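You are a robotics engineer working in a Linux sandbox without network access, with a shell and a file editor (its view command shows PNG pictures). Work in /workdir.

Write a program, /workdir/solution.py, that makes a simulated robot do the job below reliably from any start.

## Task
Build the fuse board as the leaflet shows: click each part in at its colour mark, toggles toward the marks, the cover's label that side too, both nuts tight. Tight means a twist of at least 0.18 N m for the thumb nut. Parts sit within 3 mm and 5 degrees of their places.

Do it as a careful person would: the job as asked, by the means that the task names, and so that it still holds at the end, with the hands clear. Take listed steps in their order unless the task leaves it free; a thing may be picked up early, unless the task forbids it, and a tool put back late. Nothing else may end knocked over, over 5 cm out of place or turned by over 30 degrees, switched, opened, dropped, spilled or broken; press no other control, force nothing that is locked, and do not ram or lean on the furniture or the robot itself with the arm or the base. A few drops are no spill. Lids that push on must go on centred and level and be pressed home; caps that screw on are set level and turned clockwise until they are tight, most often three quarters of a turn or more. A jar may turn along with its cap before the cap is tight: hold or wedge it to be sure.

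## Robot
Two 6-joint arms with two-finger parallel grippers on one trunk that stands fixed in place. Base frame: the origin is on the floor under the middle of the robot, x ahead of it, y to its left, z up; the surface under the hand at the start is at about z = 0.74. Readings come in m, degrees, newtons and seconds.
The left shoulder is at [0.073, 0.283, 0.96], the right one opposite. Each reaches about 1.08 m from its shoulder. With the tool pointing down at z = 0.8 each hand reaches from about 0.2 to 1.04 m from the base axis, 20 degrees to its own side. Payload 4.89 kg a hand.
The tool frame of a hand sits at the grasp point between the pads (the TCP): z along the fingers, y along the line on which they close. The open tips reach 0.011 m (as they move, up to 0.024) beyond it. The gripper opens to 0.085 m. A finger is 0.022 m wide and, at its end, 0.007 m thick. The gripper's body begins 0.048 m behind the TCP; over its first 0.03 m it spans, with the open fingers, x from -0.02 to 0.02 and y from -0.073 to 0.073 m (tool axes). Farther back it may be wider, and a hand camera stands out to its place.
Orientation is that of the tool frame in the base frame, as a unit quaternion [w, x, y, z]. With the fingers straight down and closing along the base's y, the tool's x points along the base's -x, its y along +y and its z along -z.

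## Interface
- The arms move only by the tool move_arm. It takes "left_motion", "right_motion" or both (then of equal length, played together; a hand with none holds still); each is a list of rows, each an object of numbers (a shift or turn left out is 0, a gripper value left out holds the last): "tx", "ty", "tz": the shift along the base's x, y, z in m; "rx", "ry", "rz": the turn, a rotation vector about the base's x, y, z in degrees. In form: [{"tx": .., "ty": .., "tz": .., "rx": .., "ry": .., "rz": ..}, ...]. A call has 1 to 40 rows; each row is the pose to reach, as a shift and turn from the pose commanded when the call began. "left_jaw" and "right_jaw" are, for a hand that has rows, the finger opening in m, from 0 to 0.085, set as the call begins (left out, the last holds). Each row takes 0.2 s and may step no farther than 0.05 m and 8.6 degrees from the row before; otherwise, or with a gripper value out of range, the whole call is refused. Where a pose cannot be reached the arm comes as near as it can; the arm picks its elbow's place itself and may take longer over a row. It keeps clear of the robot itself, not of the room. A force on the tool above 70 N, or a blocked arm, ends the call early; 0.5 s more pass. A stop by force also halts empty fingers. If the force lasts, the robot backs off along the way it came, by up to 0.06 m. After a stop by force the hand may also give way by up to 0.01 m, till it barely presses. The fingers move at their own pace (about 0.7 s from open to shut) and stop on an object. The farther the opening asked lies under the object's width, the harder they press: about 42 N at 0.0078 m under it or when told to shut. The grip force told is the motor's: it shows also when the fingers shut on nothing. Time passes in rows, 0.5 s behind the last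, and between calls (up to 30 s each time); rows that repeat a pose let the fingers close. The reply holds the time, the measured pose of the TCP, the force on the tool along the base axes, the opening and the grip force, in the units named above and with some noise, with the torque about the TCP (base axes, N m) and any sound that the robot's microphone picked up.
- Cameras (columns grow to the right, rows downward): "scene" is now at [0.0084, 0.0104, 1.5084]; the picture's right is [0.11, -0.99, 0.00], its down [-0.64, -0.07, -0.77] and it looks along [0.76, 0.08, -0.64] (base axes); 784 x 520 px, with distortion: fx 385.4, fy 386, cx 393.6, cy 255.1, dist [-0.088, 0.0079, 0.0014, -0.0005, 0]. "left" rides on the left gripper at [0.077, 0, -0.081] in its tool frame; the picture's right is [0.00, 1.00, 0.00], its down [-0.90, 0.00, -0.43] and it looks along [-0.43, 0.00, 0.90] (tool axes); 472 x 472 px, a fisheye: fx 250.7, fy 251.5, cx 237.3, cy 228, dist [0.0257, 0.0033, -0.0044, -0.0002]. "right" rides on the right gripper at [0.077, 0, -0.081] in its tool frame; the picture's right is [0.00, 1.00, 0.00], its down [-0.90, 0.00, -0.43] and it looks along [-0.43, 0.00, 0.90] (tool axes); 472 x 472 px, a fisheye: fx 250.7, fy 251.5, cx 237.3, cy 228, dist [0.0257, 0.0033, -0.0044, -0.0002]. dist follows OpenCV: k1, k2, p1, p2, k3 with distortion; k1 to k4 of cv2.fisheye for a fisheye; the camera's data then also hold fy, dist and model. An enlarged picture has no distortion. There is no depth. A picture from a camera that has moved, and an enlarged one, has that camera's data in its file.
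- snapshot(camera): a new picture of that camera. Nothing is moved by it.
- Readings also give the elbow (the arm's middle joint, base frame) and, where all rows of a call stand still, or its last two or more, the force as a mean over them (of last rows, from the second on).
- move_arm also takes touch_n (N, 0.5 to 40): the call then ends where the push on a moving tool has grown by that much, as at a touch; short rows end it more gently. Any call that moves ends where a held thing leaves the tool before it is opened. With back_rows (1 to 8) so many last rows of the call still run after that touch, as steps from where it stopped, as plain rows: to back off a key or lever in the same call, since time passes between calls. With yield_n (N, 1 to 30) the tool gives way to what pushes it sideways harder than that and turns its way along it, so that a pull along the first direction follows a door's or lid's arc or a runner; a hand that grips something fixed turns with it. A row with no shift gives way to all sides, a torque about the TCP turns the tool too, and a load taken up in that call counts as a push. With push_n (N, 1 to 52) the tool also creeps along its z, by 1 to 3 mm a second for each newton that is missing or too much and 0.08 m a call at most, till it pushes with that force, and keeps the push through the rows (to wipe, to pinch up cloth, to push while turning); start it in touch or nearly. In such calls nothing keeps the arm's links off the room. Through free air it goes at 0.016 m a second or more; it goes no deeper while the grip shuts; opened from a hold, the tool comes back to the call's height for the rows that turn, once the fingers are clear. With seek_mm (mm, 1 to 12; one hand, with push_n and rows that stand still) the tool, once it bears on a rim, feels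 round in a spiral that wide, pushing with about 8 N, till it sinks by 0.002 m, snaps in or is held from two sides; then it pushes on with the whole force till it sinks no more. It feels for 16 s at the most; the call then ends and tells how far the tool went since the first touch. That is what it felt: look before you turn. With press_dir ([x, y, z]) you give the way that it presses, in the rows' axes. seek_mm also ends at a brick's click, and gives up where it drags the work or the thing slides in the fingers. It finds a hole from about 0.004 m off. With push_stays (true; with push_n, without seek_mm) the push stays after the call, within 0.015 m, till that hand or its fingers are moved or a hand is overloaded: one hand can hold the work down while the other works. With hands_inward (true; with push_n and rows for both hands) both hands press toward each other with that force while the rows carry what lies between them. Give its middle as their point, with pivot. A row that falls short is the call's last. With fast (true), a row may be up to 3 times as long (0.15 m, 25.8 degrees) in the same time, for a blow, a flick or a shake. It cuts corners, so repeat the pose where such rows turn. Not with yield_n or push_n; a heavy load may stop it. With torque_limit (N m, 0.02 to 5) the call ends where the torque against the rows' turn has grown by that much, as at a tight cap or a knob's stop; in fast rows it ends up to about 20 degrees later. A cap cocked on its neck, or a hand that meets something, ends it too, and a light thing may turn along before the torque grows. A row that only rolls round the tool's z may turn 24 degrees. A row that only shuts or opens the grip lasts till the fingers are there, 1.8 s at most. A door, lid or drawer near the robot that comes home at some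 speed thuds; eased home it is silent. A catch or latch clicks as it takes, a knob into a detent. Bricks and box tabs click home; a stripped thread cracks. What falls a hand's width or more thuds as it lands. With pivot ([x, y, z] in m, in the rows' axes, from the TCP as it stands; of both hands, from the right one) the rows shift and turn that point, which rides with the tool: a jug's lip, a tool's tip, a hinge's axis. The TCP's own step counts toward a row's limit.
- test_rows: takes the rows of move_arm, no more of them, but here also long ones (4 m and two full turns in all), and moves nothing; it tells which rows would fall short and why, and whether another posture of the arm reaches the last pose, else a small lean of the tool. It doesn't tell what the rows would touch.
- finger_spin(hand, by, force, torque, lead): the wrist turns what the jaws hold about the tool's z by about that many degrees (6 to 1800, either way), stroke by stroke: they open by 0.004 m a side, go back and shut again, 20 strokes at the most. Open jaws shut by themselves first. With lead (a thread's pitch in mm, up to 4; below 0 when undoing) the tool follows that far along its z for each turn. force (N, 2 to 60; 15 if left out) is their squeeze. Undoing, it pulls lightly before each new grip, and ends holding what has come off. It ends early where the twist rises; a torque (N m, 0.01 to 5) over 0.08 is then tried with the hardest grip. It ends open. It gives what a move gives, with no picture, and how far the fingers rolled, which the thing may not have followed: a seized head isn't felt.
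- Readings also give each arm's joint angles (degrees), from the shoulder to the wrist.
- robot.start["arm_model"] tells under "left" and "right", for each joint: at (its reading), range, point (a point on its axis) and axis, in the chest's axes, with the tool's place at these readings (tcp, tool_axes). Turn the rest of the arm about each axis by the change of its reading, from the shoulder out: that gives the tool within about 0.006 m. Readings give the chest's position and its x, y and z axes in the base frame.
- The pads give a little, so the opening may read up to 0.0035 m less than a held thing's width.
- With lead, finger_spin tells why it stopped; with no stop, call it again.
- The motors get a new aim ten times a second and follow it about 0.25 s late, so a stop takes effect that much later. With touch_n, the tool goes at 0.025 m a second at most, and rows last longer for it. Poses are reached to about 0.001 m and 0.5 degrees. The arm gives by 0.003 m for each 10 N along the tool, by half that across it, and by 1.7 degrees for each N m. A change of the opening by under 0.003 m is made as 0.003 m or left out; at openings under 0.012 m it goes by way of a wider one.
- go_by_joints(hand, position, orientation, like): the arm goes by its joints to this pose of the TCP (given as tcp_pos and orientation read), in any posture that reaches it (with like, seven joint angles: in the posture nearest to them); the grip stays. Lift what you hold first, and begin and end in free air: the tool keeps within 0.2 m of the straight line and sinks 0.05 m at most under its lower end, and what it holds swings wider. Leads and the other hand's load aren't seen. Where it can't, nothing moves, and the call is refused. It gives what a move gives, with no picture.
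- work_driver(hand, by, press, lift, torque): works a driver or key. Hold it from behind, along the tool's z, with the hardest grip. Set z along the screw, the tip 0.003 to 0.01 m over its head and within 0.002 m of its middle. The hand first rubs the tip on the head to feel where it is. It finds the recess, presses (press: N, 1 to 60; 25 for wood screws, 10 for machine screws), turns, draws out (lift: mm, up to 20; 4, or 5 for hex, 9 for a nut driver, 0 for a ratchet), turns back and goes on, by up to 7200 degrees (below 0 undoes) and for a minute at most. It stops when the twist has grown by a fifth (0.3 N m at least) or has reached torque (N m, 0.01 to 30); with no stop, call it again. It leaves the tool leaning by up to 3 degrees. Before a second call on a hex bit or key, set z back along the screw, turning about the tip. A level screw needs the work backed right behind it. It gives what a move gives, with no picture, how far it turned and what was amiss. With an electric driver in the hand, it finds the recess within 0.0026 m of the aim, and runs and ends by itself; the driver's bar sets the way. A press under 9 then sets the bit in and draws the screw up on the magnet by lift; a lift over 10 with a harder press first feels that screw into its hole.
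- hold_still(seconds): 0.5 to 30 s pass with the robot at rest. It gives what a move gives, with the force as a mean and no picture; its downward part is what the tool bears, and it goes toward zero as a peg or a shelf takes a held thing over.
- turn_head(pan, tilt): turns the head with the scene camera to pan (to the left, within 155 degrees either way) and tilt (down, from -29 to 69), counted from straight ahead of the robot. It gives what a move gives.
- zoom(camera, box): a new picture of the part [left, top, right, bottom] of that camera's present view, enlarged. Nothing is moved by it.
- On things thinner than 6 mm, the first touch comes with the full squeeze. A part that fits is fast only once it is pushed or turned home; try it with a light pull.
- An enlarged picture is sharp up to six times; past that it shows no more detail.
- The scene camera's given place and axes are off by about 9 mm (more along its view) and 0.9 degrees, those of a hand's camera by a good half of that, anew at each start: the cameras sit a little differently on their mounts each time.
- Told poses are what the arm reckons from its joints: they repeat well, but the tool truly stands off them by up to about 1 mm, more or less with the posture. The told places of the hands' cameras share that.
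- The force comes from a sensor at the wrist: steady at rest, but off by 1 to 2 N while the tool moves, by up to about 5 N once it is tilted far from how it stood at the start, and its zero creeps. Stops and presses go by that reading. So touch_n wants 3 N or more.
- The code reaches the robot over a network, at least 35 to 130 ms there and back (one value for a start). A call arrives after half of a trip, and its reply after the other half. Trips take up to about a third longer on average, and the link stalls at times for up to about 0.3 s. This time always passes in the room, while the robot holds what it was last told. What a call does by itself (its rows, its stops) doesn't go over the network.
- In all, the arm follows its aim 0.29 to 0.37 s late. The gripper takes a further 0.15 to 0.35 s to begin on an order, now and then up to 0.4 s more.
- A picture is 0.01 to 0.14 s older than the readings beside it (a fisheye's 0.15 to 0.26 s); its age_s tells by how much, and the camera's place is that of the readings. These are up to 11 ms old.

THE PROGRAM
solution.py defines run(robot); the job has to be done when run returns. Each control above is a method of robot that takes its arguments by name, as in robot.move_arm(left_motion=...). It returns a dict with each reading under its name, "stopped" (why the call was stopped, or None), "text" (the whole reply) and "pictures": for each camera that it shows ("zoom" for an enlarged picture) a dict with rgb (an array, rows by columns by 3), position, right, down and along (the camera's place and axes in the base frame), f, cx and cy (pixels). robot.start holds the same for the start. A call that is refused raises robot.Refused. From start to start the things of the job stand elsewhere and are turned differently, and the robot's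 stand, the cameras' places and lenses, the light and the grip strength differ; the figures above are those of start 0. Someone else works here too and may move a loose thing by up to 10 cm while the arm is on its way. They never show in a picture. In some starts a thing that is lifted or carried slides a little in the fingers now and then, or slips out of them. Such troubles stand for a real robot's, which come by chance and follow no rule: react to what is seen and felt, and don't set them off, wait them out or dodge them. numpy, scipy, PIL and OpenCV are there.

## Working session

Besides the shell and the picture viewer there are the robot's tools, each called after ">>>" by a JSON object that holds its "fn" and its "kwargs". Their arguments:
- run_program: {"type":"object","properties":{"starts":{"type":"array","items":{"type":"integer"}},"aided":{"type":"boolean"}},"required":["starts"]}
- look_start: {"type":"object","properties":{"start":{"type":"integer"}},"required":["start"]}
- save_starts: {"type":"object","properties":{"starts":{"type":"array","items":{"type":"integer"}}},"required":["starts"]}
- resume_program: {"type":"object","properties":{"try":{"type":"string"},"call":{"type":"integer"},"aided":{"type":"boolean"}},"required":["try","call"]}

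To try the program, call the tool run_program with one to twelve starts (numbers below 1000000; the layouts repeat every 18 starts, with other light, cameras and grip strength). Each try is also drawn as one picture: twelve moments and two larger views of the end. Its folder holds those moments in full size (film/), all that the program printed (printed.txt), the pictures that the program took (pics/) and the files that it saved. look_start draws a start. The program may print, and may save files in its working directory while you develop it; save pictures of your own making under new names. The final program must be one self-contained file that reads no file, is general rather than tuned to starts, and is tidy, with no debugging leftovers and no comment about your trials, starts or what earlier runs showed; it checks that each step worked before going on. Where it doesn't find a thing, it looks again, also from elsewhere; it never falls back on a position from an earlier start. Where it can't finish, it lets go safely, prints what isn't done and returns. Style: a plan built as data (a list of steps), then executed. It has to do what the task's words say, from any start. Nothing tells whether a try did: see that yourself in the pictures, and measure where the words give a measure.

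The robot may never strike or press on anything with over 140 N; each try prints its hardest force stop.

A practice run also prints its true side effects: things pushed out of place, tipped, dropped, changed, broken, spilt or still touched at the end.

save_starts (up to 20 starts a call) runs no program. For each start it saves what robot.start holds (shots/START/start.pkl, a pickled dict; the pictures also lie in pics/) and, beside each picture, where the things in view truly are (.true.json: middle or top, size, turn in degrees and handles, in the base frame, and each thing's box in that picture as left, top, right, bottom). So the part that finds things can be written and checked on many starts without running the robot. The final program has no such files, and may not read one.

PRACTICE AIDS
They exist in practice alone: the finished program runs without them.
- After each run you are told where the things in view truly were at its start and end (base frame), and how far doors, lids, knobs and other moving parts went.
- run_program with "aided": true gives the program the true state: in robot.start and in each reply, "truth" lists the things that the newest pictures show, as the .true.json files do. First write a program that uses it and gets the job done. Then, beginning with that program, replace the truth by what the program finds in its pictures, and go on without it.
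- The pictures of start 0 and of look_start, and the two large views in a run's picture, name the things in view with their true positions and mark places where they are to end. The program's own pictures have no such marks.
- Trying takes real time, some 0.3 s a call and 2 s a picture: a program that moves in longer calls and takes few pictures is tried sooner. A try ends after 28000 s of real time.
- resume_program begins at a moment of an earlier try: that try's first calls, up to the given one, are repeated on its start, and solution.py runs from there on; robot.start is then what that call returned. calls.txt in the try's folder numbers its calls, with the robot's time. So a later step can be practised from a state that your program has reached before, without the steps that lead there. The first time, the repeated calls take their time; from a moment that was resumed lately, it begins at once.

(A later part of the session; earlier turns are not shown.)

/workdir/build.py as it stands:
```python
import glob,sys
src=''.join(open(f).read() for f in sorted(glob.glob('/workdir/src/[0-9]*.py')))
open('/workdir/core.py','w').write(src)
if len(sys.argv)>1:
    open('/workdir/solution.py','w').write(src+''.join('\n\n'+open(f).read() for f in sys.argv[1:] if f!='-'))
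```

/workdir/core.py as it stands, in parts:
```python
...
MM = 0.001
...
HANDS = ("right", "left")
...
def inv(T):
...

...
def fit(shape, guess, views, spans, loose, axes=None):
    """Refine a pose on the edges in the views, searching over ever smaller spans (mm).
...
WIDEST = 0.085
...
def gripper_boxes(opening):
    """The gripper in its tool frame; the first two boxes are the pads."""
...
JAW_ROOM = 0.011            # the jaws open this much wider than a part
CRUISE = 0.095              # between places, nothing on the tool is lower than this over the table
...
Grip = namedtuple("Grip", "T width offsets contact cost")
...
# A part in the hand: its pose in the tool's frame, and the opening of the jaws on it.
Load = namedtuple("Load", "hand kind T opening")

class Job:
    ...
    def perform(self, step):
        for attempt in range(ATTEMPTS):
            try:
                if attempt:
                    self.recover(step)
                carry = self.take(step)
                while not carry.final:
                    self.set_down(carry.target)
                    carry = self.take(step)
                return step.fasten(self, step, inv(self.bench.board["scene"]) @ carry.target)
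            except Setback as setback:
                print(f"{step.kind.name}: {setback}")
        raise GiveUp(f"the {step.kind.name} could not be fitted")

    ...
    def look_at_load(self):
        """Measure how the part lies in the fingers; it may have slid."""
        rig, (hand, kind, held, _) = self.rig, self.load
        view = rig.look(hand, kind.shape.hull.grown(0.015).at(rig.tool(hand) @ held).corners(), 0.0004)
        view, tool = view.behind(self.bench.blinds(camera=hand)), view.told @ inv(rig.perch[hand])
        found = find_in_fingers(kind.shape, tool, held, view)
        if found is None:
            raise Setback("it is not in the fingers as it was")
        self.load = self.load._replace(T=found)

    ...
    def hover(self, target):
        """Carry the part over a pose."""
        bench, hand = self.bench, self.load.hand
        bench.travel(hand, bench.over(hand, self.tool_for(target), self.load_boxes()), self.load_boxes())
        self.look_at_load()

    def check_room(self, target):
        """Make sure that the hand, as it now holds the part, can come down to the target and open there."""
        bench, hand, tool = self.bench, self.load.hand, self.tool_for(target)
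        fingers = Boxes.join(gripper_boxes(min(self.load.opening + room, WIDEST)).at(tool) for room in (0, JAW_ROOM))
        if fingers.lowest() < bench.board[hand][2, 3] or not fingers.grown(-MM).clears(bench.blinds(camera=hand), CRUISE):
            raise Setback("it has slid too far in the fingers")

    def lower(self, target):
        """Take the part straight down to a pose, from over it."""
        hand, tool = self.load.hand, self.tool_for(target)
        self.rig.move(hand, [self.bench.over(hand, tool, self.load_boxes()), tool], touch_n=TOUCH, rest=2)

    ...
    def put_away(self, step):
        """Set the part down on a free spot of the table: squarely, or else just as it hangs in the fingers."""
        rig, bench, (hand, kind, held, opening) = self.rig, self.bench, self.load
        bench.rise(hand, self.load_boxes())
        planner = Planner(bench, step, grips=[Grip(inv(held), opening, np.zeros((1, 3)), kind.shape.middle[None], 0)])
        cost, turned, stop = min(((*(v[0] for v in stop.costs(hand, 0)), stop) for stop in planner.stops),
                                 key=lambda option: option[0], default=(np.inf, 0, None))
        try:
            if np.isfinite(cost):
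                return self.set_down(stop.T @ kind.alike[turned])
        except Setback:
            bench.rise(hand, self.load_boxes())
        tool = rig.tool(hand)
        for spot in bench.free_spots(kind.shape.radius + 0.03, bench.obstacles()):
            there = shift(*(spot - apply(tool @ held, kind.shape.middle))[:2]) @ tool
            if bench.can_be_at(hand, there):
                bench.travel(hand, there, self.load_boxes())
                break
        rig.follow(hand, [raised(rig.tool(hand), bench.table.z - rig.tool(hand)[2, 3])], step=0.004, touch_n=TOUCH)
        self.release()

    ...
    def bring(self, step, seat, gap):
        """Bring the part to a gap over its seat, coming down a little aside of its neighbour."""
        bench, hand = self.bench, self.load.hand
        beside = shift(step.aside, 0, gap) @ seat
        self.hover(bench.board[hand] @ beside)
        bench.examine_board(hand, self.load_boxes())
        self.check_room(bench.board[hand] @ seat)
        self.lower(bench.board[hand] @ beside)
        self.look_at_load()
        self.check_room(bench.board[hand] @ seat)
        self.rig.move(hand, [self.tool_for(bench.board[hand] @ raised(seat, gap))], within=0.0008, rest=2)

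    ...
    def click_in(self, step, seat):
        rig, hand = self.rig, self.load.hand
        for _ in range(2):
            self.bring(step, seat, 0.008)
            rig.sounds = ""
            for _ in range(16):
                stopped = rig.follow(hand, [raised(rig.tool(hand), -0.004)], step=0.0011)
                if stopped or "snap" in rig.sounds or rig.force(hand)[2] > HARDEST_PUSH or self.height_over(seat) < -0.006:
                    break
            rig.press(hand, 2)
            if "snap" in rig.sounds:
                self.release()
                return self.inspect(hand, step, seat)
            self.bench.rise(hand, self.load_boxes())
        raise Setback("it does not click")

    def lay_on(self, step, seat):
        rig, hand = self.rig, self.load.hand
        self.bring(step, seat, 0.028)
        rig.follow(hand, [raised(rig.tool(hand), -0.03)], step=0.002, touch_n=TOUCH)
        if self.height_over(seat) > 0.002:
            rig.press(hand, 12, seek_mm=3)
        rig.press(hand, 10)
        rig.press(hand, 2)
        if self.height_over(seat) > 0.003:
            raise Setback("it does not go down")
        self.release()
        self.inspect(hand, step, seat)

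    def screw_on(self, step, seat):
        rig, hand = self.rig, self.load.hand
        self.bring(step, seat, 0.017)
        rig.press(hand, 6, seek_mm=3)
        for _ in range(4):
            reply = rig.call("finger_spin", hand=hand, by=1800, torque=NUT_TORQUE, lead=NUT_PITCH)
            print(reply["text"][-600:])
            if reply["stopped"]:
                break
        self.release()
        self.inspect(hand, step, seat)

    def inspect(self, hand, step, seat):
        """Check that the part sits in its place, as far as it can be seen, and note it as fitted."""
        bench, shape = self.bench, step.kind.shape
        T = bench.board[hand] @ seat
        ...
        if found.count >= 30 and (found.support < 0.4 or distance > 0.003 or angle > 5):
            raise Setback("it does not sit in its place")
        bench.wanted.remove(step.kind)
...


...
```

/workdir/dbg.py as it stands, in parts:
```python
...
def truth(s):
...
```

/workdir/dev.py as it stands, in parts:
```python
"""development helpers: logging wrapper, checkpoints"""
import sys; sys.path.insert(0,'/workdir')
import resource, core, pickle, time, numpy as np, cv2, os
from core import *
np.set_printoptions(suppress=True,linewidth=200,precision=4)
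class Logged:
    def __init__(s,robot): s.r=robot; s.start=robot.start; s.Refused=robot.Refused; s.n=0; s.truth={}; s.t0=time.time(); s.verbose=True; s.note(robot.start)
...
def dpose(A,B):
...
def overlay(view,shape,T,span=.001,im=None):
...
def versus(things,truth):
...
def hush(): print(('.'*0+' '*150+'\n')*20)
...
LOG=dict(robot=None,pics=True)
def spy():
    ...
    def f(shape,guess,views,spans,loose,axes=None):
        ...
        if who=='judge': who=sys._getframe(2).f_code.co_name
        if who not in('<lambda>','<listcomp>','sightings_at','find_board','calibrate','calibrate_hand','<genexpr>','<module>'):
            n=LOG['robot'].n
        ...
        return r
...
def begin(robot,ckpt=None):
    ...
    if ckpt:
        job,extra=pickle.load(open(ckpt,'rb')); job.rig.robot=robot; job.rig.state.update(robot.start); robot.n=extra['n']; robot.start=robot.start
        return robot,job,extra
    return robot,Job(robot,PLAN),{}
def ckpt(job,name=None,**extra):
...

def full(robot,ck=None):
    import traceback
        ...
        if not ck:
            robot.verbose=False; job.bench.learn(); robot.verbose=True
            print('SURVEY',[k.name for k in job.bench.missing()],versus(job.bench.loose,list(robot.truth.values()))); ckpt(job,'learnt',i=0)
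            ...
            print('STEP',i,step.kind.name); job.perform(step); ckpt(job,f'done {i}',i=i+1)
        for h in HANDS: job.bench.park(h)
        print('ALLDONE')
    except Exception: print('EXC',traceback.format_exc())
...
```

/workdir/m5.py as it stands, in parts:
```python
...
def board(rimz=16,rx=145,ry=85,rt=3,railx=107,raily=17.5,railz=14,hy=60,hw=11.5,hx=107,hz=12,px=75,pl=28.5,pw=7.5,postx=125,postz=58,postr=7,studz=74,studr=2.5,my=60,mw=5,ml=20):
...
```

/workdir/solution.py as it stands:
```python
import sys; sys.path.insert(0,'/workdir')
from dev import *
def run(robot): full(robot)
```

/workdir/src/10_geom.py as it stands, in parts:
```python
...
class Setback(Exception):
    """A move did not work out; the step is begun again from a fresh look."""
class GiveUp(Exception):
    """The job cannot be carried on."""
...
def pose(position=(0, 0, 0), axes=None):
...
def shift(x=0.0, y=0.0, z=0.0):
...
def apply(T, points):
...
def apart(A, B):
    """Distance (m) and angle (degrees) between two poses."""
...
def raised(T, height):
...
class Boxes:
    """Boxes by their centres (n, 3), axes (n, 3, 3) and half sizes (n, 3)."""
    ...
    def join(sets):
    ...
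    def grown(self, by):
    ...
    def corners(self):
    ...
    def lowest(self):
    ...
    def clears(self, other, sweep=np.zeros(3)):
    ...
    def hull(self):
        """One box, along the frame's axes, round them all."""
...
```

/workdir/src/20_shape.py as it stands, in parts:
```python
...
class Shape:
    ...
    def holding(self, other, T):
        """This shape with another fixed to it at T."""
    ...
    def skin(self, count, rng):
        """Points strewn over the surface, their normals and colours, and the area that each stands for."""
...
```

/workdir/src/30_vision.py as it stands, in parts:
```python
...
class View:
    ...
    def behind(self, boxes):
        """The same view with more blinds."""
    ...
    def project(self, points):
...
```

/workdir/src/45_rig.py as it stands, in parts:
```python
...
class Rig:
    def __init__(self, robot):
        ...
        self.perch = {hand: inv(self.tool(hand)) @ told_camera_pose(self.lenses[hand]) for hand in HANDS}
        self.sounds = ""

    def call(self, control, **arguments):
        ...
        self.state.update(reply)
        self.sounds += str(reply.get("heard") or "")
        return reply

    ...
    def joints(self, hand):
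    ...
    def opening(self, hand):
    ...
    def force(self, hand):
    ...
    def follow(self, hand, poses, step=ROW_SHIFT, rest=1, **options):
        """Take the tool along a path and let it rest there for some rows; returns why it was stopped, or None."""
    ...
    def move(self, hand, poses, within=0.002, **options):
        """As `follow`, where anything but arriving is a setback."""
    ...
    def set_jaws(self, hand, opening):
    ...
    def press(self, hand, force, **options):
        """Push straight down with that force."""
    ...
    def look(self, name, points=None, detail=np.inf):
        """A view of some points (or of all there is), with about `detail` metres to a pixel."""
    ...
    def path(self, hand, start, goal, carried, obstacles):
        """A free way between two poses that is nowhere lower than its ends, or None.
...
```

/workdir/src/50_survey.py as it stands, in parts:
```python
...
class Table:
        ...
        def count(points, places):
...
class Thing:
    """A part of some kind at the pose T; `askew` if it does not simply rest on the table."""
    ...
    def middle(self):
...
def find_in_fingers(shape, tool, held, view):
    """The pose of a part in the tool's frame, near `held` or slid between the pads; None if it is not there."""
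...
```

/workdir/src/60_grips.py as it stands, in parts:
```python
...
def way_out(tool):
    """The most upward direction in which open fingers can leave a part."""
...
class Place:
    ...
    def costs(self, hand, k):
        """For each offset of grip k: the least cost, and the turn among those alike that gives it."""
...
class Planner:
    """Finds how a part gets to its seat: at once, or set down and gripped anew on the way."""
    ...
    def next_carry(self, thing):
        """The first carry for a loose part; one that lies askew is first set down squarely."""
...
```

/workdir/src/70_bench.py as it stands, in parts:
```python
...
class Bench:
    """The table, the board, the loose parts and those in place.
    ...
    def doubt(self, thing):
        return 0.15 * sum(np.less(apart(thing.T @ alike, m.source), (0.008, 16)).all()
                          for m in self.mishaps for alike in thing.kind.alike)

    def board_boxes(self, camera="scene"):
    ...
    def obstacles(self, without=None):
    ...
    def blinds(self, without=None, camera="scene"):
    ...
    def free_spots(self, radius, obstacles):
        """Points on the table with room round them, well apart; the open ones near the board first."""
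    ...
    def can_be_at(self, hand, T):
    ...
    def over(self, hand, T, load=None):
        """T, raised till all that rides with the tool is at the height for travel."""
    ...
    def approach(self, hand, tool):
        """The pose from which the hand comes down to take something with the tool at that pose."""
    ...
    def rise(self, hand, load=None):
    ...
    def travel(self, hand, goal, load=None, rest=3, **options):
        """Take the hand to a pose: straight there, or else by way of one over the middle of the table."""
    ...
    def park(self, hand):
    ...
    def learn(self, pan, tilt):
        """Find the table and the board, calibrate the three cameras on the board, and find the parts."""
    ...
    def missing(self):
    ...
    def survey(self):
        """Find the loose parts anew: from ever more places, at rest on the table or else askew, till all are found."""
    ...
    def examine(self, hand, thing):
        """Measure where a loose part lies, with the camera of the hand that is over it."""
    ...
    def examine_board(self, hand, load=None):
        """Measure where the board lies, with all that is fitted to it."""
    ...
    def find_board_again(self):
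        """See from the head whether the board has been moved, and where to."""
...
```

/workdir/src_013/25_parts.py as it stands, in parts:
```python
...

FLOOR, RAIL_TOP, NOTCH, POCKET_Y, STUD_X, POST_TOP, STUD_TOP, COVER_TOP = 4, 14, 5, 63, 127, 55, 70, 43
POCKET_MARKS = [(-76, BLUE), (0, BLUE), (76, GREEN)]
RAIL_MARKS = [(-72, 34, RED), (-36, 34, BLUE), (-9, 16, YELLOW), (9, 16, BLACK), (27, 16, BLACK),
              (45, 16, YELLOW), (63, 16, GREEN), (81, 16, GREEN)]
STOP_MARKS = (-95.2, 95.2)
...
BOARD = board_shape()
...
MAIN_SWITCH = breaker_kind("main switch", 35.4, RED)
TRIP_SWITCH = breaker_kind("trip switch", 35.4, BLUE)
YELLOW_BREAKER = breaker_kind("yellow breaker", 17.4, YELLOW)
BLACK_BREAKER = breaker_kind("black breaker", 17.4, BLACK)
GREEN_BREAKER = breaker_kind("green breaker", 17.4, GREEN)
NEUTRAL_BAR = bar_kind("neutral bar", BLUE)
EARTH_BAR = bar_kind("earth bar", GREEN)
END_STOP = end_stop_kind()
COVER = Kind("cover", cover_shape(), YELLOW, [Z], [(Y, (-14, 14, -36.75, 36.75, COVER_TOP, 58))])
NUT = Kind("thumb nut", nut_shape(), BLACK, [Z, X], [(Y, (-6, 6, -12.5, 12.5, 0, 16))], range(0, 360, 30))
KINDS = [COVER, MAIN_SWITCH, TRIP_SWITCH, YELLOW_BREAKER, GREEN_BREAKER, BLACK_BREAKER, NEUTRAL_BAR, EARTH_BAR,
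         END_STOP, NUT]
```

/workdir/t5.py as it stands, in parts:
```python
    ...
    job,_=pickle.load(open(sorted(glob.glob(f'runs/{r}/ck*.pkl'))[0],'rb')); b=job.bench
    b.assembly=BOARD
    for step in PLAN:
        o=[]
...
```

```bash
cd /workdir && cat > src/80_job.py <<'EOF'


# ---------------------------------------------------------------- the job

TOUCH = 5                   # N: a hand that feels this much on its way down has met something
HARDEST_PUSH = 52           # N
NUT_TORQUE = 0.28           # N m: well over the 0.18 that counts as tight
NUT_PITCH = 1.0             # mm
NUT_ON_STUD = 0.0095        # a nut that is no higher than this over its seat has the stud in it
IN_SEAT = np.array([0.002, 0.002, 0.002, 0.02, 0.02, 0.02])
ATTEMPTS = 10

# A part in the hand: its pose in the tool's frame, and the opening of the jaws on it.
Load = namedtuple("Load", "hand kind T opening")


def in_place(kind, T, place):
    return any(np.less(apart(T @ alike, place), (0.003, 16 if kind is NUT else 5)).all() for alike in kind.alike)


class Job:
    def __init__(self, robot, plan):
        self.rig = Rig(robot)
        self.bench = Bench(self.rig, [step.kind for step in plan])
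        self.load = self.carry = None

    def prepare(self):
        for pan, tilt in ((0, 45), (8, 40), (-8, 50), (0, 36)):
            try:
                return self.bench.learn(pan, tilt)
            except Setback as setback:
                print(f"looking round: {setback}")
        raise GiveUp("the bench could not be made out")

    def perform(self, step):
        """Fit one part. After a setback, look at the bench afresh and begin again."""
        self.bench.mishaps, self.rig.signs = [], ""
        for attempt in range(ATTEMPTS):
            self.carry = None
            try:
                if attempt:
                    self.recover(step)
                    if self.fitted_after_all(step):
                        return
                for _ in range(6):
                    self.take(step)
                    if self.carry.final:
                        return step.fasten(self, step, inv(self.bench.board["scene"]) @ self.carry.target)
                    self.set_down(self.carry.target)
            except Setback as setback:
                print(f"{step.kind.name}: {setback}")
                self.bench.mishaps += [self.carry] if self.carry else []
        raise GiveUp(f"the {step.kind.name} could not be fitted")

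    def recover(self, step):
        self.empty_hands(step)
        self.bench.find_board_again()
        self.bench.survey()

    def empty_hands(self, step):
        if self.load and self.lost_load():
            self.release()
        if self.load:
            self.put_away(step)
        for hand in HANDS:
            self.bench.rise(hand)

    def fitted_after_all(self, step):
        """Whether a part that was taken for loose lies in its seat, after the sign that it is fast."""
        bench = self.bench
        for thing in bench.loose:
            if thing.kind is step.kind and step.sign in self.rig.signs:
                if in_place(step.kind, thing.T, bench.board["scene"] @ step.seat):
                    bench.loose.remove(thing)
                    bench.note_fitted(step.kind, step.seat)
                    return True
        return False

    def finish(self, step):
        """Leave the hands empty and clear of everything."""
        for _ in range(3):
            try:
                if self.bench.table:
                    self.empty_hands(step)
                for hand in HANDS:
                    self.bench.park(hand)
                return
            except Setback as setback:
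                print(f"clearing the hands: {setback}")

    # ------------------------------------------------------------ taking and carrying

    def choose(self, step):
        """A loose part for the step, and the next carry for it. What lies askew comes first, then what is upright."""
        things = [thing for thing in self.bench.loose if thing.kind is step.kind]
        for thing in sorted(things, key=lambda t: (not t.askew, -round(t.T[2, 2]))):
            carry = Planner(self.bench, step, thing).next_carry(thing)
            if carry:
                return thing, carry
        raise Setback("none in sight that can be gripped")

    def take(self, step):
        """Pick up a part for the step, as the next carry says."""
        rig, bench = self.rig, self.bench
        for _ in range(4):
            thing, carry = self.choose(step)
            self.carry, hand, expected = carry, carry.hand, thing.T
            bench.travel(hand, bench.approach(hand, carry.source @ carry.grip),
                         **{hand + "_jaw": min(carry.width + JAW_ROOM, WIDEST)})
            bench.examine(hand, thing)
            distance, angle = min((apart(expected, thing.T @ alike) for alike in step.kind.alike), key=lambda d: d[1])
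            if distance < 0.004 and (angle < 4 or step.kind is NUT):
                break
        else:
            raise Setback("it looks different each time")
        source = min((thing.T @ alike for alike in step.kind.alike), key=lambda T: apart(T, carry.source)[1])
        tool = source @ carry.grip
        rig.move(hand, [bench.approach(hand, tool), shift(*0.03 * way_out(tool)) @ tool], within=0.001, touch_n=TOUCH)
        rig.move(hand, [tool], touch_n=TOUCH)
        rig.set_jaws(hand, carry.width - 0.012)
        if not -0.0045 < rig.opening(hand) - carry.width < 0.002:
            rig.set_jaws(hand, carry.width + JAW_ROOM)
            raise Setback("the fingers did not close on it")
        bench.loose.remove(thing)
        offset = (inv(rig.tool(hand)) @ tool)[:3, 3] * (1, 0, 1)
        self.load = Load(hand, step.kind, shift(*offset) @ inv(carry.grip), rig.opening(hand))
        if thing.askew and rig.follow(hand, [raised(rig.tool(hand), 0.03)], step=0.004, touch_n=TOUCH + 1):
            self.release()
            raise Setback("it does not come free")
        bench.rise(hand, self.load_boxes())

    def load_boxes(self):
        return self.load.kind.shape.solid.at(self.load.T)

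    def lost_load(self):
        return self.rig.opening(self.load.hand) < self.load.opening - 0.005

    def look_at_load(self):
        """Measure how the part lies in the fingers; it may have slid."""
        rig, (hand, kind, held, _) = self.rig, self.load
        view = rig.look(hand, kind.shape.hull.grown(0.015).at(rig.tool(hand) @ held).corners(), 0.0004)
        view, tool = view.behind(self.bench.blinds(camera=hand)), view.told @ inv(rig.perch[hand])
        found = None if self.lost_load() else find_in_fingers(kind.shape, tool, held, view)
        if found is None:
            raise Setback("it is not in the fingers as it was")
        self.load = self.load._replace(T=found)

    def tool_for(self, target):
        return target @ inv(self.load.T)

    def hover(self, target):
        """Carry the part over a pose."""
        bench, hand = self.bench, self.load.hand
        bench.travel(hand, bench.over(hand, self.tool_for(target), self.load_boxes()), self.load_boxes())
        self.look_at_load()

    def check_room(self, target):
        """Make sure that the hand, as it now holds the part, can come down to the target and open there."""
        bench, hand, tool = self.bench, self.load.hand, self.tool_for(target)
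        fingers = Boxes.join(gripper_boxes(min(self.load.opening + room, WIDEST)).at(tool) for room in (0, JAW_ROOM))
        free = fingers.grown(-MM).clears(bench.blinds(camera=hand), CRUISE * Z)
        if not free or fingers.lowest() < bench.board[hand][2, 3] or self.rig.arms[hand].joints(tool) is None:
            raise Setback("it has slid too far in the fingers")

    def lower(self, target):
        """Take the part straight down to a pose, from over it."""
        hand, tool = self.load.hand, self.tool_for(target)
        self.rig.move(hand, [self.bench.over(hand, tool, self.load_boxes()), tool], touch_n=TOUCH, rest=2)

    def release(self):
        hand = self.load.hand
        self.rig.set_jaws(hand, self.load.opening + JAW_ROOM)
        self.load = None
        self.bench.rise(hand)

    def set_down(self, target):
        rig, bench, hand = self.rig, self.bench, self.load.hand
        target = raised(target, bench.board[hand][2, 3] - bench.table.z)
        self.hover(target)
        self.check_room(target)
        self.lower(raised(target, 0.004))
        rig.follow(hand, [raised(self.tool_for(target), -0.002)], step=0.001, touch_n=3)
        bench.loose.append(Thing(self.load.kind, target))
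        self.release()

    def put_away(self, step):
        """Set the part down on a free spot of the table: squarely, or else just as it hangs in the fingers."""
        rig, bench, (hand, kind, held, opening) = self.rig, self.bench, self.load
        bench.rise(hand, self.load_boxes())
        planner = Planner(bench, step, grips=[Grip(inv(held), opening, np.zeros((1, 3)), kind.shape.middle[None], 0)])
        cost, turned, stop = min(((*(v[0] for v in stop.costs(hand, 0)), stop) for stop in planner.stops),
                                 key=lambda option: option[0], default=(np.inf, 0, None))
        try:
            if np.isfinite(cost):
                return self.set_down(stop.T @ kind.alike[turned])
        except Setback:
            if self.lost_load():
                return self.release()
            bench.rise(hand, self.load_boxes())
        tool = rig.tool(hand)
        for spot in bench.free_spots(kind.shape.radius + 0.03, bench.obstacles()):
            there = shift(*(spot - apply(tool @ held, kind.shape.middle))[:2]) @ tool
            if bench.can_be_at(hand, there):
                bench.travel(hand, there, self.load_boxes())
                break
        rig.follow(hand, [raised(rig.tool(hand), bench.table.z - rig.tool(hand)[2, 3])], step=0.004, touch_n=TOUCH)
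        self.release()

    # ------------------------------------------------------------ fitting; `seat` is a pose in the board's frame

    def bring(self, step, seat, gap):
        """Bring the part to a gap over its seat, coming down a little aside of its neighbour."""
        bench, hand = self.bench, self.load.hand
        beside = shift(step.aside, 0, gap) @ seat
        self.hover(bench.board[hand] @ beside)
        bench.examine_board(hand, self.load_boxes())
        self.check_room(bench.board[hand] @ seat)
        self.lower(bench.board[hand] @ beside)
        self.look_at_load()
        self.check_room(bench.board[hand] @ seat)
        self.rig.move(hand, [self.tool_for(bench.board[hand] @ raised(seat, gap))], within=0.0008, rest=2)

    def height_over(self, seat):
        hand = self.load.hand
        return (inv(self.bench.board[hand] @ seat) @ self.rig.tool(hand) @ self.load.T)[2, 3]

    def click_in(self, step, seat):
        rig, hand = self.rig, self.load.hand
        for _ in range(2):
            self.bring(step, seat, 0.008)
            rig.signs = ""
            for _ in range(16):
                stopped = rig.follow(hand, [raised(rig.tool(hand), -0.004)], step=0.0011)
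                if stopped or step.sign in rig.signs or rig.force(hand)[2] > HARDEST_PUSH or self.height_over(seat) < -0.006:
                    break
            rig.press(hand, 2)
            if step.sign in rig.signs:
                self.release()
                return self.inspect(hand, step, seat)
            self.bench.rise(hand, self.load_boxes())
        raise Setback("it does not click")

    def lay_on(self, step, seat):
        rig, hand = self.rig, self.load.hand
        self.bring(step, seat, 0.028)
        rig.follow(hand, [raised(rig.tool(hand), -0.031)], step=0.002, touch_n=TOUCH)
        if self.height_over(seat) > 0.002:
            rig.press(hand, 8, seek_mm=3)
        rig.press(hand, 10)
        rig.press(hand, 2)
        if self.height_over(seat) > 0.003:
            raise Setback("it does not go down")
        self.release()
        self.inspect(hand, step, seat)

    def screw_on(self, step, seat):
        rig, hand = self.rig, self.load.hand
        self.bring(step, seat, 0.017)
        rig.follow(hand, [raised(rig.tool(hand), -0.014)], step=0.001, touch_n=TOUCH - 1)
        if self.height_over(seat) > NUT_ON_STUD:
            rig.press(hand, 6, seek_mm=3)
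        if self.height_over(seat) > NUT_ON_STUD:
            raise Setback("it does not go onto its stud")
        to_go = 360 * self.height_over(seat) / MM / NUT_PITCH
        self.square_up(seat)
        for _ in range(6):
            rig.signs = ""
            to_go -= rig.call("finger_spin", hand=hand, by=1800, torque=NUT_TORQUE, lead=NUT_PITCH)["fingers rolled"]
            self.load = None
            if step.sign in rig.signs and to_go < 900:
                break
        self.bench.rise(hand)
        if step.sign not in rig.signs:
            raise Setback("it does not get tight")
        self.inspect(hand, step, seat)

    def square_up(self, seat):
        """Bring the tool onto the axis of the nut that it holds on a stud."""
        rig, hand = self.rig, self.load.hand
        nut = pose((rig.tool(hand) @ self.load.T)[:3, 3], (self.bench.board[hand] @ seat)[:3, :3])
        tool = nut @ pose(self.carry.grip[:3, 3] * Z, self.carry.grip[:3, :3])
        if np.greater(apart(tool, rig.tool(hand)), (0.0015, 2)).any():
            rig.set_jaws(hand, self.load.opening + JAW_ROOM)
            self.load = None
            rig.move(hand, [tool], within=0.0008, step=0.002, rest=2)

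    def inspect(self, hand, step, seat):
        """Check that the part sits in its place, as far as it can be seen, and note it as fitted."""
        bench, shape = self.bench, step.kind.shape
        T = bench.board[hand] @ seat
        view = self.rig.look(hand, shape.hull.grown(0.008).at(T).corners(), 0.0004).behind(bench.board_boxes(hand))
        found = fit(shape, T, [view], (3, 1.8, 1.2, 0.8), IN_SEAT)
        if found.count >= 30 and (found.support < 0.4 or not in_place(step.kind, found.T, T)):
            raise Setback("it does not sit in its place")
        bench.note_fitted(step.kind, seat)


# ---------------------------------------------------------------- the plan, in the leaflet's order

# A part of some kind is fastened at a seat in the board's frame, until the robot reports the `sign`. There the
# tool leans by `steepest` degrees at the most, and the part comes down so far `aside` along the rail.
Step = namedtuple("Step", "kind fasten sign seat steepest aside")


def at(x, y, z):
    return shift(x * MM, y * MM, z * MM)


BARS = {BLUE: NEUTRAL_BAR, GREEN: EARTH_BAR}
BREAKERS = {RED: MAIN_SWITCH, BLUE: TRIP_SWITCH, YELLOW: YELLOW_BREAKER, BLACK: BLACK_BREAKER, GREEN: GREEN_BREAKER}
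PLAN = (
    [Step(BARS[colour], Job.click_in, "snap", at(x, POCKET_Y, FLOOR), 25, 0) for x, colour in POCKET_MARKS]
    + [Step(BREAKERS[colour], Job.click_in, "snap", at(x, 0, RAIL_TOP - NOTCH), 25, 0.002) for x, _, colour in RAIL_MARKS]
    + [Step(END_STOP, Job.click_in, "snap", at(x, 0, RAIL_TOP - NOTCH), 25, 0.0015 * np.sign(x)) for x in STOP_MARKS]
    + [Step(COVER, Job.lay_on, "", at(0, 0, COVER_SEAT), 20, 0)]
    + [Step(NUT, Job.screw_on, "torque asked for", at(x, 0, COVER_SEAT + COVER_TOP), 0, 0) for x in (-STUD_X, STUD_X)]
)


def run(robot):
    job, steps = Job(robot, PLAN), list(PLAN)
    try:
        job.prepare()
        while steps:
            job.perform(steps[0])
            print(f"fitted: {steps.pop(0).kind.name}")
    except Exception as trouble:
        print(f"stopped: {trouble!r}\nnot done: {', '.join(step.kind.name for step in steps)}")
    job.finish((steps or PLAN)[0])
EOF
python3 - <<'EOF'
def sub(f,a,b,n=1):
    s=open(f).read(); assert s.count(a)>=1,(f,a); assert n!=1 or s.count(a)==1,(f,a,s.count(a)); open(f,'w').write(s.replace(a,b))
f='/workdir/src/45_rig.py'
sub(f,'''        self.sounds = ""
''','''        self.signs = ""         # what was heard, and why calls were stopped
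''')
sub(f,'''self.sounds += str(reply.get("heard") or "")''','''self.signs += f"{reply.get('heard') or ''}{reply.get('stopped') or ''}"''')
f='/workdir/src/25_parts.py'
sub(f,"FLOOR, RAIL_TOP, NOTCH, POCKET_Y, STUD_X, POST_TOP, STUD_TOP, COVER_TOP = 4, 14, 5, 63, 127, 55, 70, 43","FLOOR, RAIL_TOP, NOTCH, POCKET_Y = 4, 14, 5, 63\nSTUD_X, POST_TOP, STUD_TOP, COVER_SEAT, COVER_TOP = 127, 55, 70, 14.3, 43")
f='/workdir/src/70_bench.py'
sub(f,'''        return 0.15 * sum(np.less(apart(thing.T @ alike, m.source), (0.008, 16)).all()
                          for m in self.mishaps for alike in thing.kind.alike)
''','''        """What is taken off the score of a sighting for being like those that led to mishaps."""
        return 0.15 * sum(any(np.less(apart(thing.T @ alike, m.source), (0.008, 16)).all() for alike in thing.kind.alike)
                          for m in self.mishaps)

    def note_fitted(self, kind, seat):
        self.wanted.remove(kind)
        self.assembly = self.assembly.holding(kind.shape, seat)
''')
f='/workdir/dev.py'
sub(f,"job.bench.learn(); robot","job.prepare(); robot")
sub(f,"        for h in HANDS: job.bench.park(h)\n","        job.finish(step)\n")
sub(f,"return robot,job,extra\n    return","job.bench.mishaps=[]; job.rig.signs=''; job.carry=None\n        for t in job.bench.loose: t.askew=getattr(t,'askew',False)\n        return robot,job,extra\n    return")
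sub(f,"job.rig.robot=robot; job.rig.state.update(robot.start); robot.n=extra['n']; robot.start=robot.start\n","job.rig.robot=robot; job.rig.state.update(robot.start); robot.n=extra['n']\n")
sub('/workdir/t5.py',"b.assembly=BOARD\n","b.assembly=BOARD; b.mishaps=[]\n    for t in b.loose: t.askew=False\n")
EOF
grep -n "def begin" -A8 dev.py; python3 build.py && time python3 t5.py 013_start4 013_start6
```

```text
74:def begin(robot,ckpt=None):
75-    robot=Logged(robot); LOG['robot']=robot; spy()
76-    if ckpt:
77-        job,extra=pickle.load(open(ckpt,'rb')); job.rig.robot=robot; job.rig.state.update(robot.start); robot.n=extra['n']
78-        job.bench.mishaps=[]; job.rig.signs=''; job.carry=None
79-        for t in job.bench.loose: t.askew=getattr(t,'askew',False)
80-        return robot,job,extra
81-    return robot,Job(robot,PLAN),{}
82-def ckpt(job,name=None,**extra):
neutral 1s l c4.4 w56 L45>45 [ 0 -17 25] | 0s l c0.9 w56 L0>0 [ 0 0 28]
neutral 2s l c5.0 w56 L55>35 [ 0 16 25] | 0s l c1.6 w56 L0>0 [ 0 3 33]
earth b 2s l c5.0 w56 L55>35 [ 0 16 25] | 0s r c1.6 w56 L5>5 [ 0 2 33]
main sw 2s l c8.9 w80 L30>30 [ 6 0 34] | 0s r c3.8 w45 L45>45 [ 9 0 68] | 0s l c0.4 w45 L0>0 [ 0 0 67]
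trip sw 2s r c6.6 w45 L0>0 [ 6 0 57] | 1s r c3.7 w45 L50>40 [ 7 0 69] | 0s l c0.4 w45 L0>0 [ 0 0 67]
yellow  1s r c4.6 w45 L40>50 [17 0 67] | 0s l c0.8 w45 L0>0 [ 5 0 67]
black b 2s r c8.4 w57 L25>25 [22 -1 34] | 0s l c4.6 w45 L40>50 [17 0 67] | 0s r c0.8 w45 L0>0 [ 5 0 67]
black b 0s r c4.5 w45 L40>50 [17 0 67] | 0s r c0.8 w45 L0>0 [ 5 0 67]
yellow  0s r c4.5 w45 L40>50 [17 0 67] | 0s r c0.7 w45 L0>0 [ 5 0 67]
green b 1s r c4.7 w45 L40>50 [17 0 67] | 0s r c0.7 w45 L0>0 [ 5 0 67]
green b 0s r c4.5 w45 L40>50 [17 0 67] | 0s r c0.7 w45 L0>0 [ 5 0 67]
end sto 1s r c6.6 w50 L45>45 [20 0 27] | 0s l c1.5 w50 L5>5 [10 0 28]
end sto 2s r c5.6 w50 L40>50 [-20  0 25] | 0s r c1.4 w50 L5>5 [10 0 28]
cover   0s l c0.5 w74 L0>0 [ 0 0 58]
thumb n 0s l c0.8 w25 L0>0 [ 0 0 26]
thumb n 0s r c0.7 w25 L0>0 [ 0 0 26]
rss 279
neutral 1s r c5.8 w56 L55>35 [ 0 16 28] | 0s l c0.9 w56 L0>0 [ 0 0 28]
neutral 1s r c4.3 w56 L30>60 [ 0 -17 22] | 0s r c1.2 w56 L0>0 [ 0 0 33]
earth b 2s r c4.5 w56 L55>35 [ 0 16 25] | 0s r c1.2 w56 L0>0 [ 0 0 33]
main sw 1s r c3.8 w45 L35>55 [ 9 0 66] | 0s r c0.3 w45 L0>0 [ 0 0 67]
trip sw 1s r c3.6 w45 L50>40 [ 7 0 69] | 0s r c0.3 w45 L0>0 [ 0 0 67]
yellow  1s r c4.7 w45 L30>60 [17 0 66] | 0s r c0.7 w45 L0>0 [ 5 0 67]
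black b 1s r c4.5 w45 L40>50 [17 0 67] | 0s r c0.7 w45 L0>0 [ 5 0 67]
black b 0s r c4.5 w45 L45>45 [17 0 68] | 0s r c0.7 w45 L0>0 [ 5 0 67]
yellow  0s r c4.5 w45 L40>50 [17 0 67] | 0s r c0.7 w45 L0>0 [ 5 0 67]
green b 1s r c6.4 w80 L30>60 [ 9 0 32] | 0s r c0.7 w45 L0>0 [ 5 0 67]
green b 2s r c7.5 w45 L10>10 [17 0 56] | 1s l c4.6 w45 L40>50 [17 0 67] | 0s r c0.7 w45 L0>0 [ 5 0 67]
end sto 3s r c5.8 w50 L30>60 [-21  0 26] | 0s r c1.5 w50 L0>0 [-7 0 38]
end sto 2s r c5.6 w50 L40>50 [-20  0 25] | 0s r c1.4 w50 L5>5 [10 0 28]
cover   0s l c0.5 w74 L0>0 [ 0 0 58]
thumb n 0s l c0.8 w25 L0>0 [ 0 0 26]
thumb n 0s l c1.5 w25 L0>0 [ 8 0 26]
rss 313
real	0m41.098s
user	0m40.609s
sys	0m0.568s
```

```bash
cd /workdir && sed -i 's/\[(Y, (-6, 6, -12.5, 12.5, 0, 16))\]/[(Y, (-3, 3, -12.5, 12.5, 0, 16))]/' src/25_parts.py && python3 build.py && python3 - <<'EOF'
s=open('/workdir/dev.py').read()
a=s.index('def full(')
s=s[:a]+'''def pack(views):
    o=[]
    for v in views:
        v=copy.copy(v); v.rgb=cv2.imencode('.png',v.rgb.round().astype(np.uint8))[1]; o.append(v)
    return o
def unpack(views):
    for v in views: v.rgb=cv2.imdecode(v.rgb,1).astype(np.float32)
    return views
def crop_overlay(view,shape,T,size=300):
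    im=overlay(view,shape,T); p=view.project(shape.hull.grown(.02).at(T).corners()); c=(p.min(0)+p.max(0))/2; r=np.ptp(p,axis=0).max()/2
    return cv2.warpAffine(im,np.array([[1,0,r-c[0]],[0,1,r-c[1]]])*size/2/r,(size,size),flags=cv2.INTER_AREA)
def spy_hunts():
    op,oa,ob=core.poses_explaining,Bench.find_askew,Bench.find_board_again
    last={}
    def pe(kind,comps,relief,place):
        t=time.process_time(); r=op(kind,comps,relief,place); last.update(views=[c.view for c in comps],guesses=r,t=time.process_time()-t); return r
    def fa(s,kind,place):
        n0=len(s.loose); before=list(s.loose); oa(s,kind,place); robot=LOG['robot']; n=robot.n
        b=copy.copy(s); b.rig=None; b.loose=before
        pickle.dump((b,kind,place,pack(last['views']),robot.last_truth),open(f'h{n:04}.pkl','wb'))
        ok=len(s.loose)>n0
        print(f"HUNT #{n} {kind.name} at {place.round(3)} views{len(last['views'])} guesses{len(last['guesses'])} {last['t']:.1f}s", 'FOUND '+versus(s.loose[-1:],robot.last_truth)+str(s.loose[-1].T[2,:3].round(2)) if ok else 'none')
        T=s.loose[-1].T if ok else (last['guesses'] or [pose(place)])[0]
        if last['views']: cv2.imwrite(f'h{n:04}.jpg',np.hstack([crop_overlay(v,kind.shape,T) for v in last['views']]))
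    def fb(s):
        robot=LOG['robot']; T=s.board['scene']; ob(s)
        if s.board['scene'] is not T: print('BOARD MOVED',dpose(T,s.board['scene']))
    os_=Bench.survey
    def sv(s):
        robot=LOG['robot']; v=robot.verbose; robot.verbose=False; n=robot.n
        try: os_(s)
        finally: robot.verbose=v
        print(f' survey #{n}-{robot.n} missing',[k.name for k in s.missing()],'askew',[t.kind.name for t in s.loose if t.askew])
    core.poses_explaining=pe; Bench.find_askew=fa; Bench.find_board_again=fb; Bench.survey=sv
def inject(job,chance,seed):
    rng=np.random.default_rng(seed); ob=Job.bring; done=set()
    def bring(s,step,seat,gap):
        key=id(step)
        if key not in done:
            done.add(key)
            if rng.random()<chance:
                hand=s.load.hand; B=s.bench.board[hand]; a=rng.uniform(0,2*np.pi); r=rng.uniform(0,.12); d=r*np.array([np.cos(a),np.sin(a),0])
                goal=s.bench.over(hand,s.tool_for(B@seat),s.load_boxes())
                s.bench.travel(hand,shift(*d)@goal,s.load_boxes())
                s.rig.follow(hand,[shift(*d*.7)@goal],step=.01,rest=3,**{hand+'_jaw':min(s.load.opening+.012,WIDEST)})
                s.load=None; s.carry=None
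                raise Setback(f'INJECTED drop at {apply(inv(B),apply(B@seat,[0,0,0])+d)[:2].round(3)}')
        return ob(s,step,seat,gap)
    Job.bring=bring
def full(robot,ck=None,drops=0,skip=False):
    import traceback
    robot,job,extra=begin(robot,ck); spy_hunts()
    if drops: inject(job,drops,int(abs(robot.start['left_tcp_pos'][0]*1e5+robot.start['pictures']['scene']['f']*1e3)))
    try:
        if not ck:
            robot.verbose=False; job.prepare(); robot.verbose=True
            print('SURVEY',[k.name for k in job.bench.missing()],versus(job.bench.loose,list(robot.truth.values()))); ckpt(job,'learnt',i=0)
        for i,step in list(enumerate(PLAN))[extra.get('i',0):]:
            print('STEP',i,step.kind.name)
            try: job.perform(step)
            except GiveUp as e:
                if not skip: raise
                print('GIVEUP',e); job.empty_hands(step); job.bench.wanted.remove(step.kind)
                L=[t for t in job.bench.loose if t.kind is step.kind]
                if len(L)>job.bench.wanted.count(step.kind): job.bench.wanted.append(step.kind)
            ckpt(job,f'done {i}',i=i+1)
        job.finish(step)
        print('ALLDONE')
    except Exception: print('EXC',traceback.format_exc())
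    hush()
'''
s=s.replace("if who not in('<lambda>'","if who not in('find_askew','find_moved','<lambda>'")
open('/workdir/dev.py','w').write(s)
open('/workdir/solution.py','w').write('''import sys; sys.path.insert(0,'/workdir')
import dev, core
core.ATTEMPTS=5
def run(robot): dev.full(robot,drops=.45,skip=True)
''')
EOF
cat > t7.py <<'EOF'
# offline smoke test of the askew search on saved start pictures is not possible; import check only
from dev import *
rng=np.random.default_rng(0)
for k in KINDS:
    p,n,c,a=k.shape.skin(300,rng); print(k.name,len(p),np.bincount(c),round(a*len(p)*1e6))
EOF
python3 t7.py; ls runs/013_start9/pics | tail -4; tail -3 runs/013_start9/calls.txt; grep -n "held thing" runs/013_start9/printed.txt | cut -c1-120; ls runs/013_start9/*.pkl
```

```text
cover 300 [  0 253   0   0   0  12   0   0  35] 152078
main switch 300 [  0 249  14  37] 18897
trip switch 300 [  0 242   9   0   0   0   0  49] 19100
yellow breaker 300 [  0 233   8   0   0  59] 13639
green breaker 300 [  0 240   9   0   0   0  51] 13668
black breaker 300 [  0 237  50   0   0   0   0   0  13] 13552
neutral bar 300 [  0   0   0   0   0   0   0 221   0   0  79] 5165
earth bar 300 [  0   0   0   0   0   0 224   0   0   0  76] 5253
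end stop 300 [  0   0   0   0 300] 4351
thumb nut 300 [  0   0 300] 2973
998_zoom.json
998_zoom.png
999_zoom.json
999_zoom.png
1086 1535.9 s zoom
1087 1536.0 s zoom
1088 1536.0 s zoom
47:  #149 t164.3 r200 move_arm right n4 {} p[ 0.5825 -0.0067  0.8578] F[-1.7 -1.5  0.2] M[ 0.17 -0.21  0.21] o0.0435 sto
48:neutral bar: the right hand did not arrive (stopped in row 4 (right hand): the held thing left the tool; the commande
322:  #457 t646.9 r698 move_arm right n23 {} p[ 0.582  -0.1417  0.9163] F[-1.5 -1.6  0.4] M[ 0.22 -0.19  0.14] o0.0333 s
323:black breaker: the right hand did not arrive (stopped in row 16 (right hand): the held thing left the tool; the comm
runs/013_start9/ck0109.pkl
runs/013_start9/ck0143.pkl
runs/013_start9/ck0219.pkl
runs/013_start9/ck0290.pkl
runs/013_start9/ck0339.pkl
runs/013_start9/ck0374.pkl
runs/013_start9/ck0413.pkl
runs/013_start9/ck0449.pkl
```

```bash
cd /workdir && cp solution.py sol_batch.py && cat > solution.py <<'EOF'
import sys; sys.path.insert(0,'/workdir')
import dev, core, traceback
def run(robot):
    robot,job,extra=dev.begin(robot,'/workdir/runs/013_start9/ck0449.pkl'); dev.spy_hunts(); robot.n=457
    try:
        step=core.PLAN[7]; job.recover(step); job.perform(step); print('DONE')
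    except Exception: print(traceback.format_exc())
    dev.hush()
EOF
```

```text
(no output)
```

>>> {"fn": "resume_program", "kwargs": {"try": "013_start9", "call": 457, "aided": true}}

```text
start 9: the program ran to its end; ended at 983 s after 204 calls; force stops 1, the hardest at 70 N; side effects: none; picture: runs/014_start9/film.png
truly, at the start (base frame, m): fuse board cover middle [0.886, 0.286, 0.769], turned -7.0 degrees; main switch middle [0.924, -0.01, 0.758], turned -28.0 degrees; trip switch middle [0.754, -0.641, 0.758], turned 94.0 degrees; yellow breaker middle [0.912, -0.413, 0.749], turned -175.0 degrees; black breaker middle [0.797, -0.422, 0.749], turned -45.0 degrees; black breaker middle [0.611, -0.255, 0.749], turned -133.0 degrees; yellow breaker middle [0.934, -0.523, 0.749], turned -106.0 degrees; green breaker middle [0.663, -0.396, 0.749], turned -151.0 degrees; green breaker middle [0.567, -0.386, 0.749], turned -63.0 degrees; end stop middle [0.725, -0.302, 0.745], turned 81.0 degrees; thumb nut middle [0.642, 0.258, 0.748], turned -117.0 degrees; end stop middle [0.94, -0.315, 0.745], turned -18.0 degrees; thumb nut middle [0.834, 0.084, 0.748], turned -88.0 degrees; neutral bar middle [0.775, 0.139, 0.747], turned 26.0 degrees; neutral bar middle [0.592, -0.01, 0.747], turned -112.0 degrees; earth bar middle [0.586, -0.102, 0.747], turned 103.0 degrees
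truly, at the end (base frame, m): fuse board cover middle [0.886, 0.286, 0.769], turned -7.0 degrees; main switch middle [0.77, -0.028, 0.784], turned -90.0 degrees; trip switch middle [0.77, -0.064, 0.784], turned -90.0 degrees; yellow breaker middle [0.912, -0.413, 0.749], turned -175.0 degrees; black breaker middle [0.77, -0.109, 0.784], turned -90.0 degrees; black breaker middle [0.771, -0.127, 0.784], turned -90.0 degrees; yellow breaker middle [0.77, -0.091, 0.784], turned -90.0 degrees; green breaker middle [0.663, -0.396, 0.749], turned -151.0 degrees; green breaker middle [0.567, -0.386, 0.749], turned -63.0 degrees; end stop middle [0.725, -0.302, 0.745], turned 81.0 degrees; thumb nut middle [0.642, 0.258, 0.748], turned -117.0 degrees; end stop middle [0.94, -0.315, 0.745], turned -18.0 degrees; thumb nut middle [0.834, 0.084, 0.748], turned -88.0 degrees; neutral bar middle [0.833, -0.024, 0.758], turned 90.0 degrees; neutral bar middle [0.833, -0.1, 0.758], turned 90.0 degrees; earth bar middle [0.833, -0.176, 0.758], turned -90.0 degrees
```

```bash
cd /workdir && grep -v '^ *$' runs/014_start9/printed.txt | grep -v '^  #' | cut -c1-170 | head -40; grep -n "70 N\|above" runs/014_start9/printed.txt | cut -c1-250; ls runs/014_start9/h*
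```

```text
HUNT #517 black breaker at [0.883 0.295 0.779] views4 guesses0 1.7s none
HUNT #526 black breaker at [ 0.687 -0.112  0.762] views4 guesses4 1.7s FOUND black b [1 0 0][1 0 0][ 0.97 -0.18  0.16]
HUNT #536 thumb nut at [0.883 0.295 0.779] views4 guesses5 1.7s none
HUNT #552 thumb nut at [ 0.767 -0.256  0.762] views4 guesses0 1.6s none
HUNT #561 thumb nut at [ 0.806 -0.131  0.761] views4 guesses4 1.6s none
HUNT #577 thumb nut at [0.974 0.179 0.756] views4 guesses0 1.7s none
HUNT #586 thumb nut at [ 0.818 -0.085  0.762] views4 guesses8 1.8s none
HUNT #602 thumb nut at [0.795 0.204 0.757] views4 guesses0 1.7s none
HUNT #618 thumb nut at [0.834 0.088 0.756] views4 guesses8 1.7s FOUND thumb n [-1  0 -1][0 0 1][-0.02  0.    1.  ]
 survey #464-618 missing [] askew ['black breaker', 'thumb nut']
PLAN black breaker 1.3s right cost5.6 w80 lean 28->55 tcp[ 7.7  0.  32.7] from [ 0.656 -0.071] to [ 0.627 -0.097] up[0 0 1]
   fit examine #621 d[-0.18  0.21 -0.42 -0.07 -0.02 -0.1 ] sup0.83 n240 col[0.87 1.  ] f417
   fit examine #621 d[ 0.12 -0.19 -0.34  0.15  0.03  0.02] sup0.73 n239 col[0.85 1.  ] f417
   fit refine #628 d[ 0.6  -0.1  -1.07  0.19 -0.23 -0.33] sup0.79 n171 col[0.85 1.  ] f254
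PLAN black breaker 0.0s right cost0.7 w45 lean 0->0 tcp[ 4.5  0.  67. ] from [ 0.627 -0.097] to [ 0.769 -0.127] up[0 0 1] F
   fit examine #635 d[-0.12 -0.13  0.01 -0.06 -0.01 -0.34] sup0.88 n240 col[0.92 1.  ] f469
   fit examine #635 d[ 0.13  0.12  0.01  0.09  0.01 -0.26] sup0.79 n239 col[0.77 1.  ] f469
   fit refine #641 d[-0.31  0.34 -0.8   0.1  -0.41 -0.04] sup0.76 n201 col[0.78 0.85] f360
   fit examine_board #645 d[-0.28  0.32 -0.01  0.04  0.01  0.08] sup0.75 n656 col[0.79 0.73] f653
   fit refine #647 d[-0.11  0.2   0.02  0.14  0.15 -0.05] sup0.72 n201 col[0.78 0.85] f364
   fit inspect #661 d[-0.02  1.02  0.16 -0.52 -0.13 -0.02] sup0.73 n238 col[0.78 1.  ] f599
DONE
51:  #657 t978.6 r287 move_arm right n5 {} p[ 0.7709 -0.1314  0.8149] F[-3.9  0.7  2.2] M[-0.1  -0.11  0.02] o0.0449 stopped in row 5 (right hand): the force on the tool passed its limit at 70 N (the readings are from after the stop); the commanded p
52:  #658 t981.0 r291 move_arm right n9 {'push_n': 2, 'press_dir': [0, 0, -1]} p[ 0.7713 -0.1314  0.8149] F[-3.4  0.5  1.3] M[-0.11 -0.02  0.  ] o0.0449  {'stops so far': '1, the hardest at 70 N'}
53:  #659 t982.3 r292 move_arm right n1 {'right_jaw': 0.0562} p[ 0.7721 -0.1315  0.814 ] F[0.3 0.3 0.4] M[-0.03  0.07 -0.01] o0.0561  {'stops so far': '1, the hardest at 70 N'}
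54:  #660 t983.4 r293 move_arm right n2 {} p[ 0.7717 -0.1313  0.8549] F[ 0.2  0.3 -0.3] M[-0.04  0.03 -0.04] o0.0561  {'stops so far': '1, the hardest at 70 N'}
runs/014_start9/h0517.jpg
runs/014_start9/h0517.pkl
runs/014_start9/h0526.jpg
runs/014_start9/h0526.pkl
runs/014_start9/h0536.jpg
runs/014_start9/h0536.pkl
runs/014_start9/h0552.jpg
runs/014_start9/h0552.pkl
runs/014_start9/h0561.jpg
runs/014_start9/h0561.pkl
runs/014_start9/h0577.jpg
runs/014_start9/h0577.pkl
runs/014_start9/h0586.jpg
runs/014_start9/h0586.pkl
runs/014_start9/h0602.jpg
runs/014_start9/h0602.pkl
runs/014_start9/h0618.jpg
runs/014_start9/h0618.pkl
```

```bash
cd /workdir && sed -n 40,52p runs/014_start9/printed.txt | cut -c1-130; grep -n "snap" runs/014_start9/printed.txt | cut -c1-30; python3 -c "
import cv2,numpy as np
cv2.imwrite('v/a.jpg',np.vstack([cv2.imread(f'runs/014_start9/h{n:04}.jpg') for n in (526,517,561,618)]))"
```

```text
  #646 t963.1 r267 move_arm right n4 {'touch_n': 5} p[ 0.7705 -0.1349  0.8238] F[ 0.1  0.5 -0.8] M[-0.07  0.03 -0.01] o0.0452  
   fit refine #647 d[-0.11  0.2   0.02  0.14  0.15 -0.05] sup0.72 n201 col[0.78 0.85] f364
  #648 t964.4 r270 move_arm right n3 {} p[ 0.7696 -0.1319  0.8243] F[ 0.  -0.1 -0.8] M[ 0.04  0.01 -0.02] o0.0452  
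  #649 t965.7 r271 move_arm right n3 {} p[ 0.7708 -0.1328  0.8247] F[ 0.2  0.1 -1. ] M[-0.01  0.03 -0.04] o0.0452  
  #650 t966.9 r272 move_arm right n3 {} p[ 0.7705 -0.132   0.824 ] F[ 0.1  0.  -0.9] M[ 0.    0.01 -0.02] o0.0452  
  #651 t968.6 r274 move_arm right n5 {} p[ 0.7707 -0.132   0.8213] F[0.7 0.8 2.7] M[-0.03  0.07 -0.21] o0.0452  
  #652 t970.2 r276 move_arm right n5 {} p[ 0.7707 -0.1315  0.8201] F[-0.7 -0.2  8.3] M[ 0.    0.15 -0.25] o0.0452  
  #653 t971.9 r279 move_arm right n5 {} p[ 0.7704 -0.1318  0.819 ] F[-0.6 -0.4 12.6] M[ 0.    0.09 -0.25] o0.0452  
  #654 t973.5 r281 move_arm right n5 {} p[ 0.7707 -0.1317  0.8187] F[-0.5 -0.2 20.1] M[-0.1   0.52 -0.27] o0.0452  
  #655 t975.2 r283 move_arm right n5 {} p[ 0.7707 -0.1318  0.8186] F[-2.6  0.9 27.5] M[-0.04  0.44 -0.28] o0.0452  
  #656 t976.9 r285 move_arm right n5 {} p[ 0.7712 -0.1319  0.8177] F[-3.7  0.6 34.2] M[-0.04  0.48 -0.18] o0.0449  
  #657 t978.6 r287 move_arm right n5 {} p[ 0.7709 -0.1314  0.8149] F[-3.9  0.7  2.2] M[-0.1  -0.11  0.02] o0.0449 stopped in row 5
  #658 t981.0 r291 move_arm right n9 {'push_n': 2, 'press_dir': [0, 0, -1]} p[ 0.7713 -0.1314  0.8149] F[-3.4  0.5  1.3] M[-0.11 -
51:  #657 t978.6 r287 move_arm
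```

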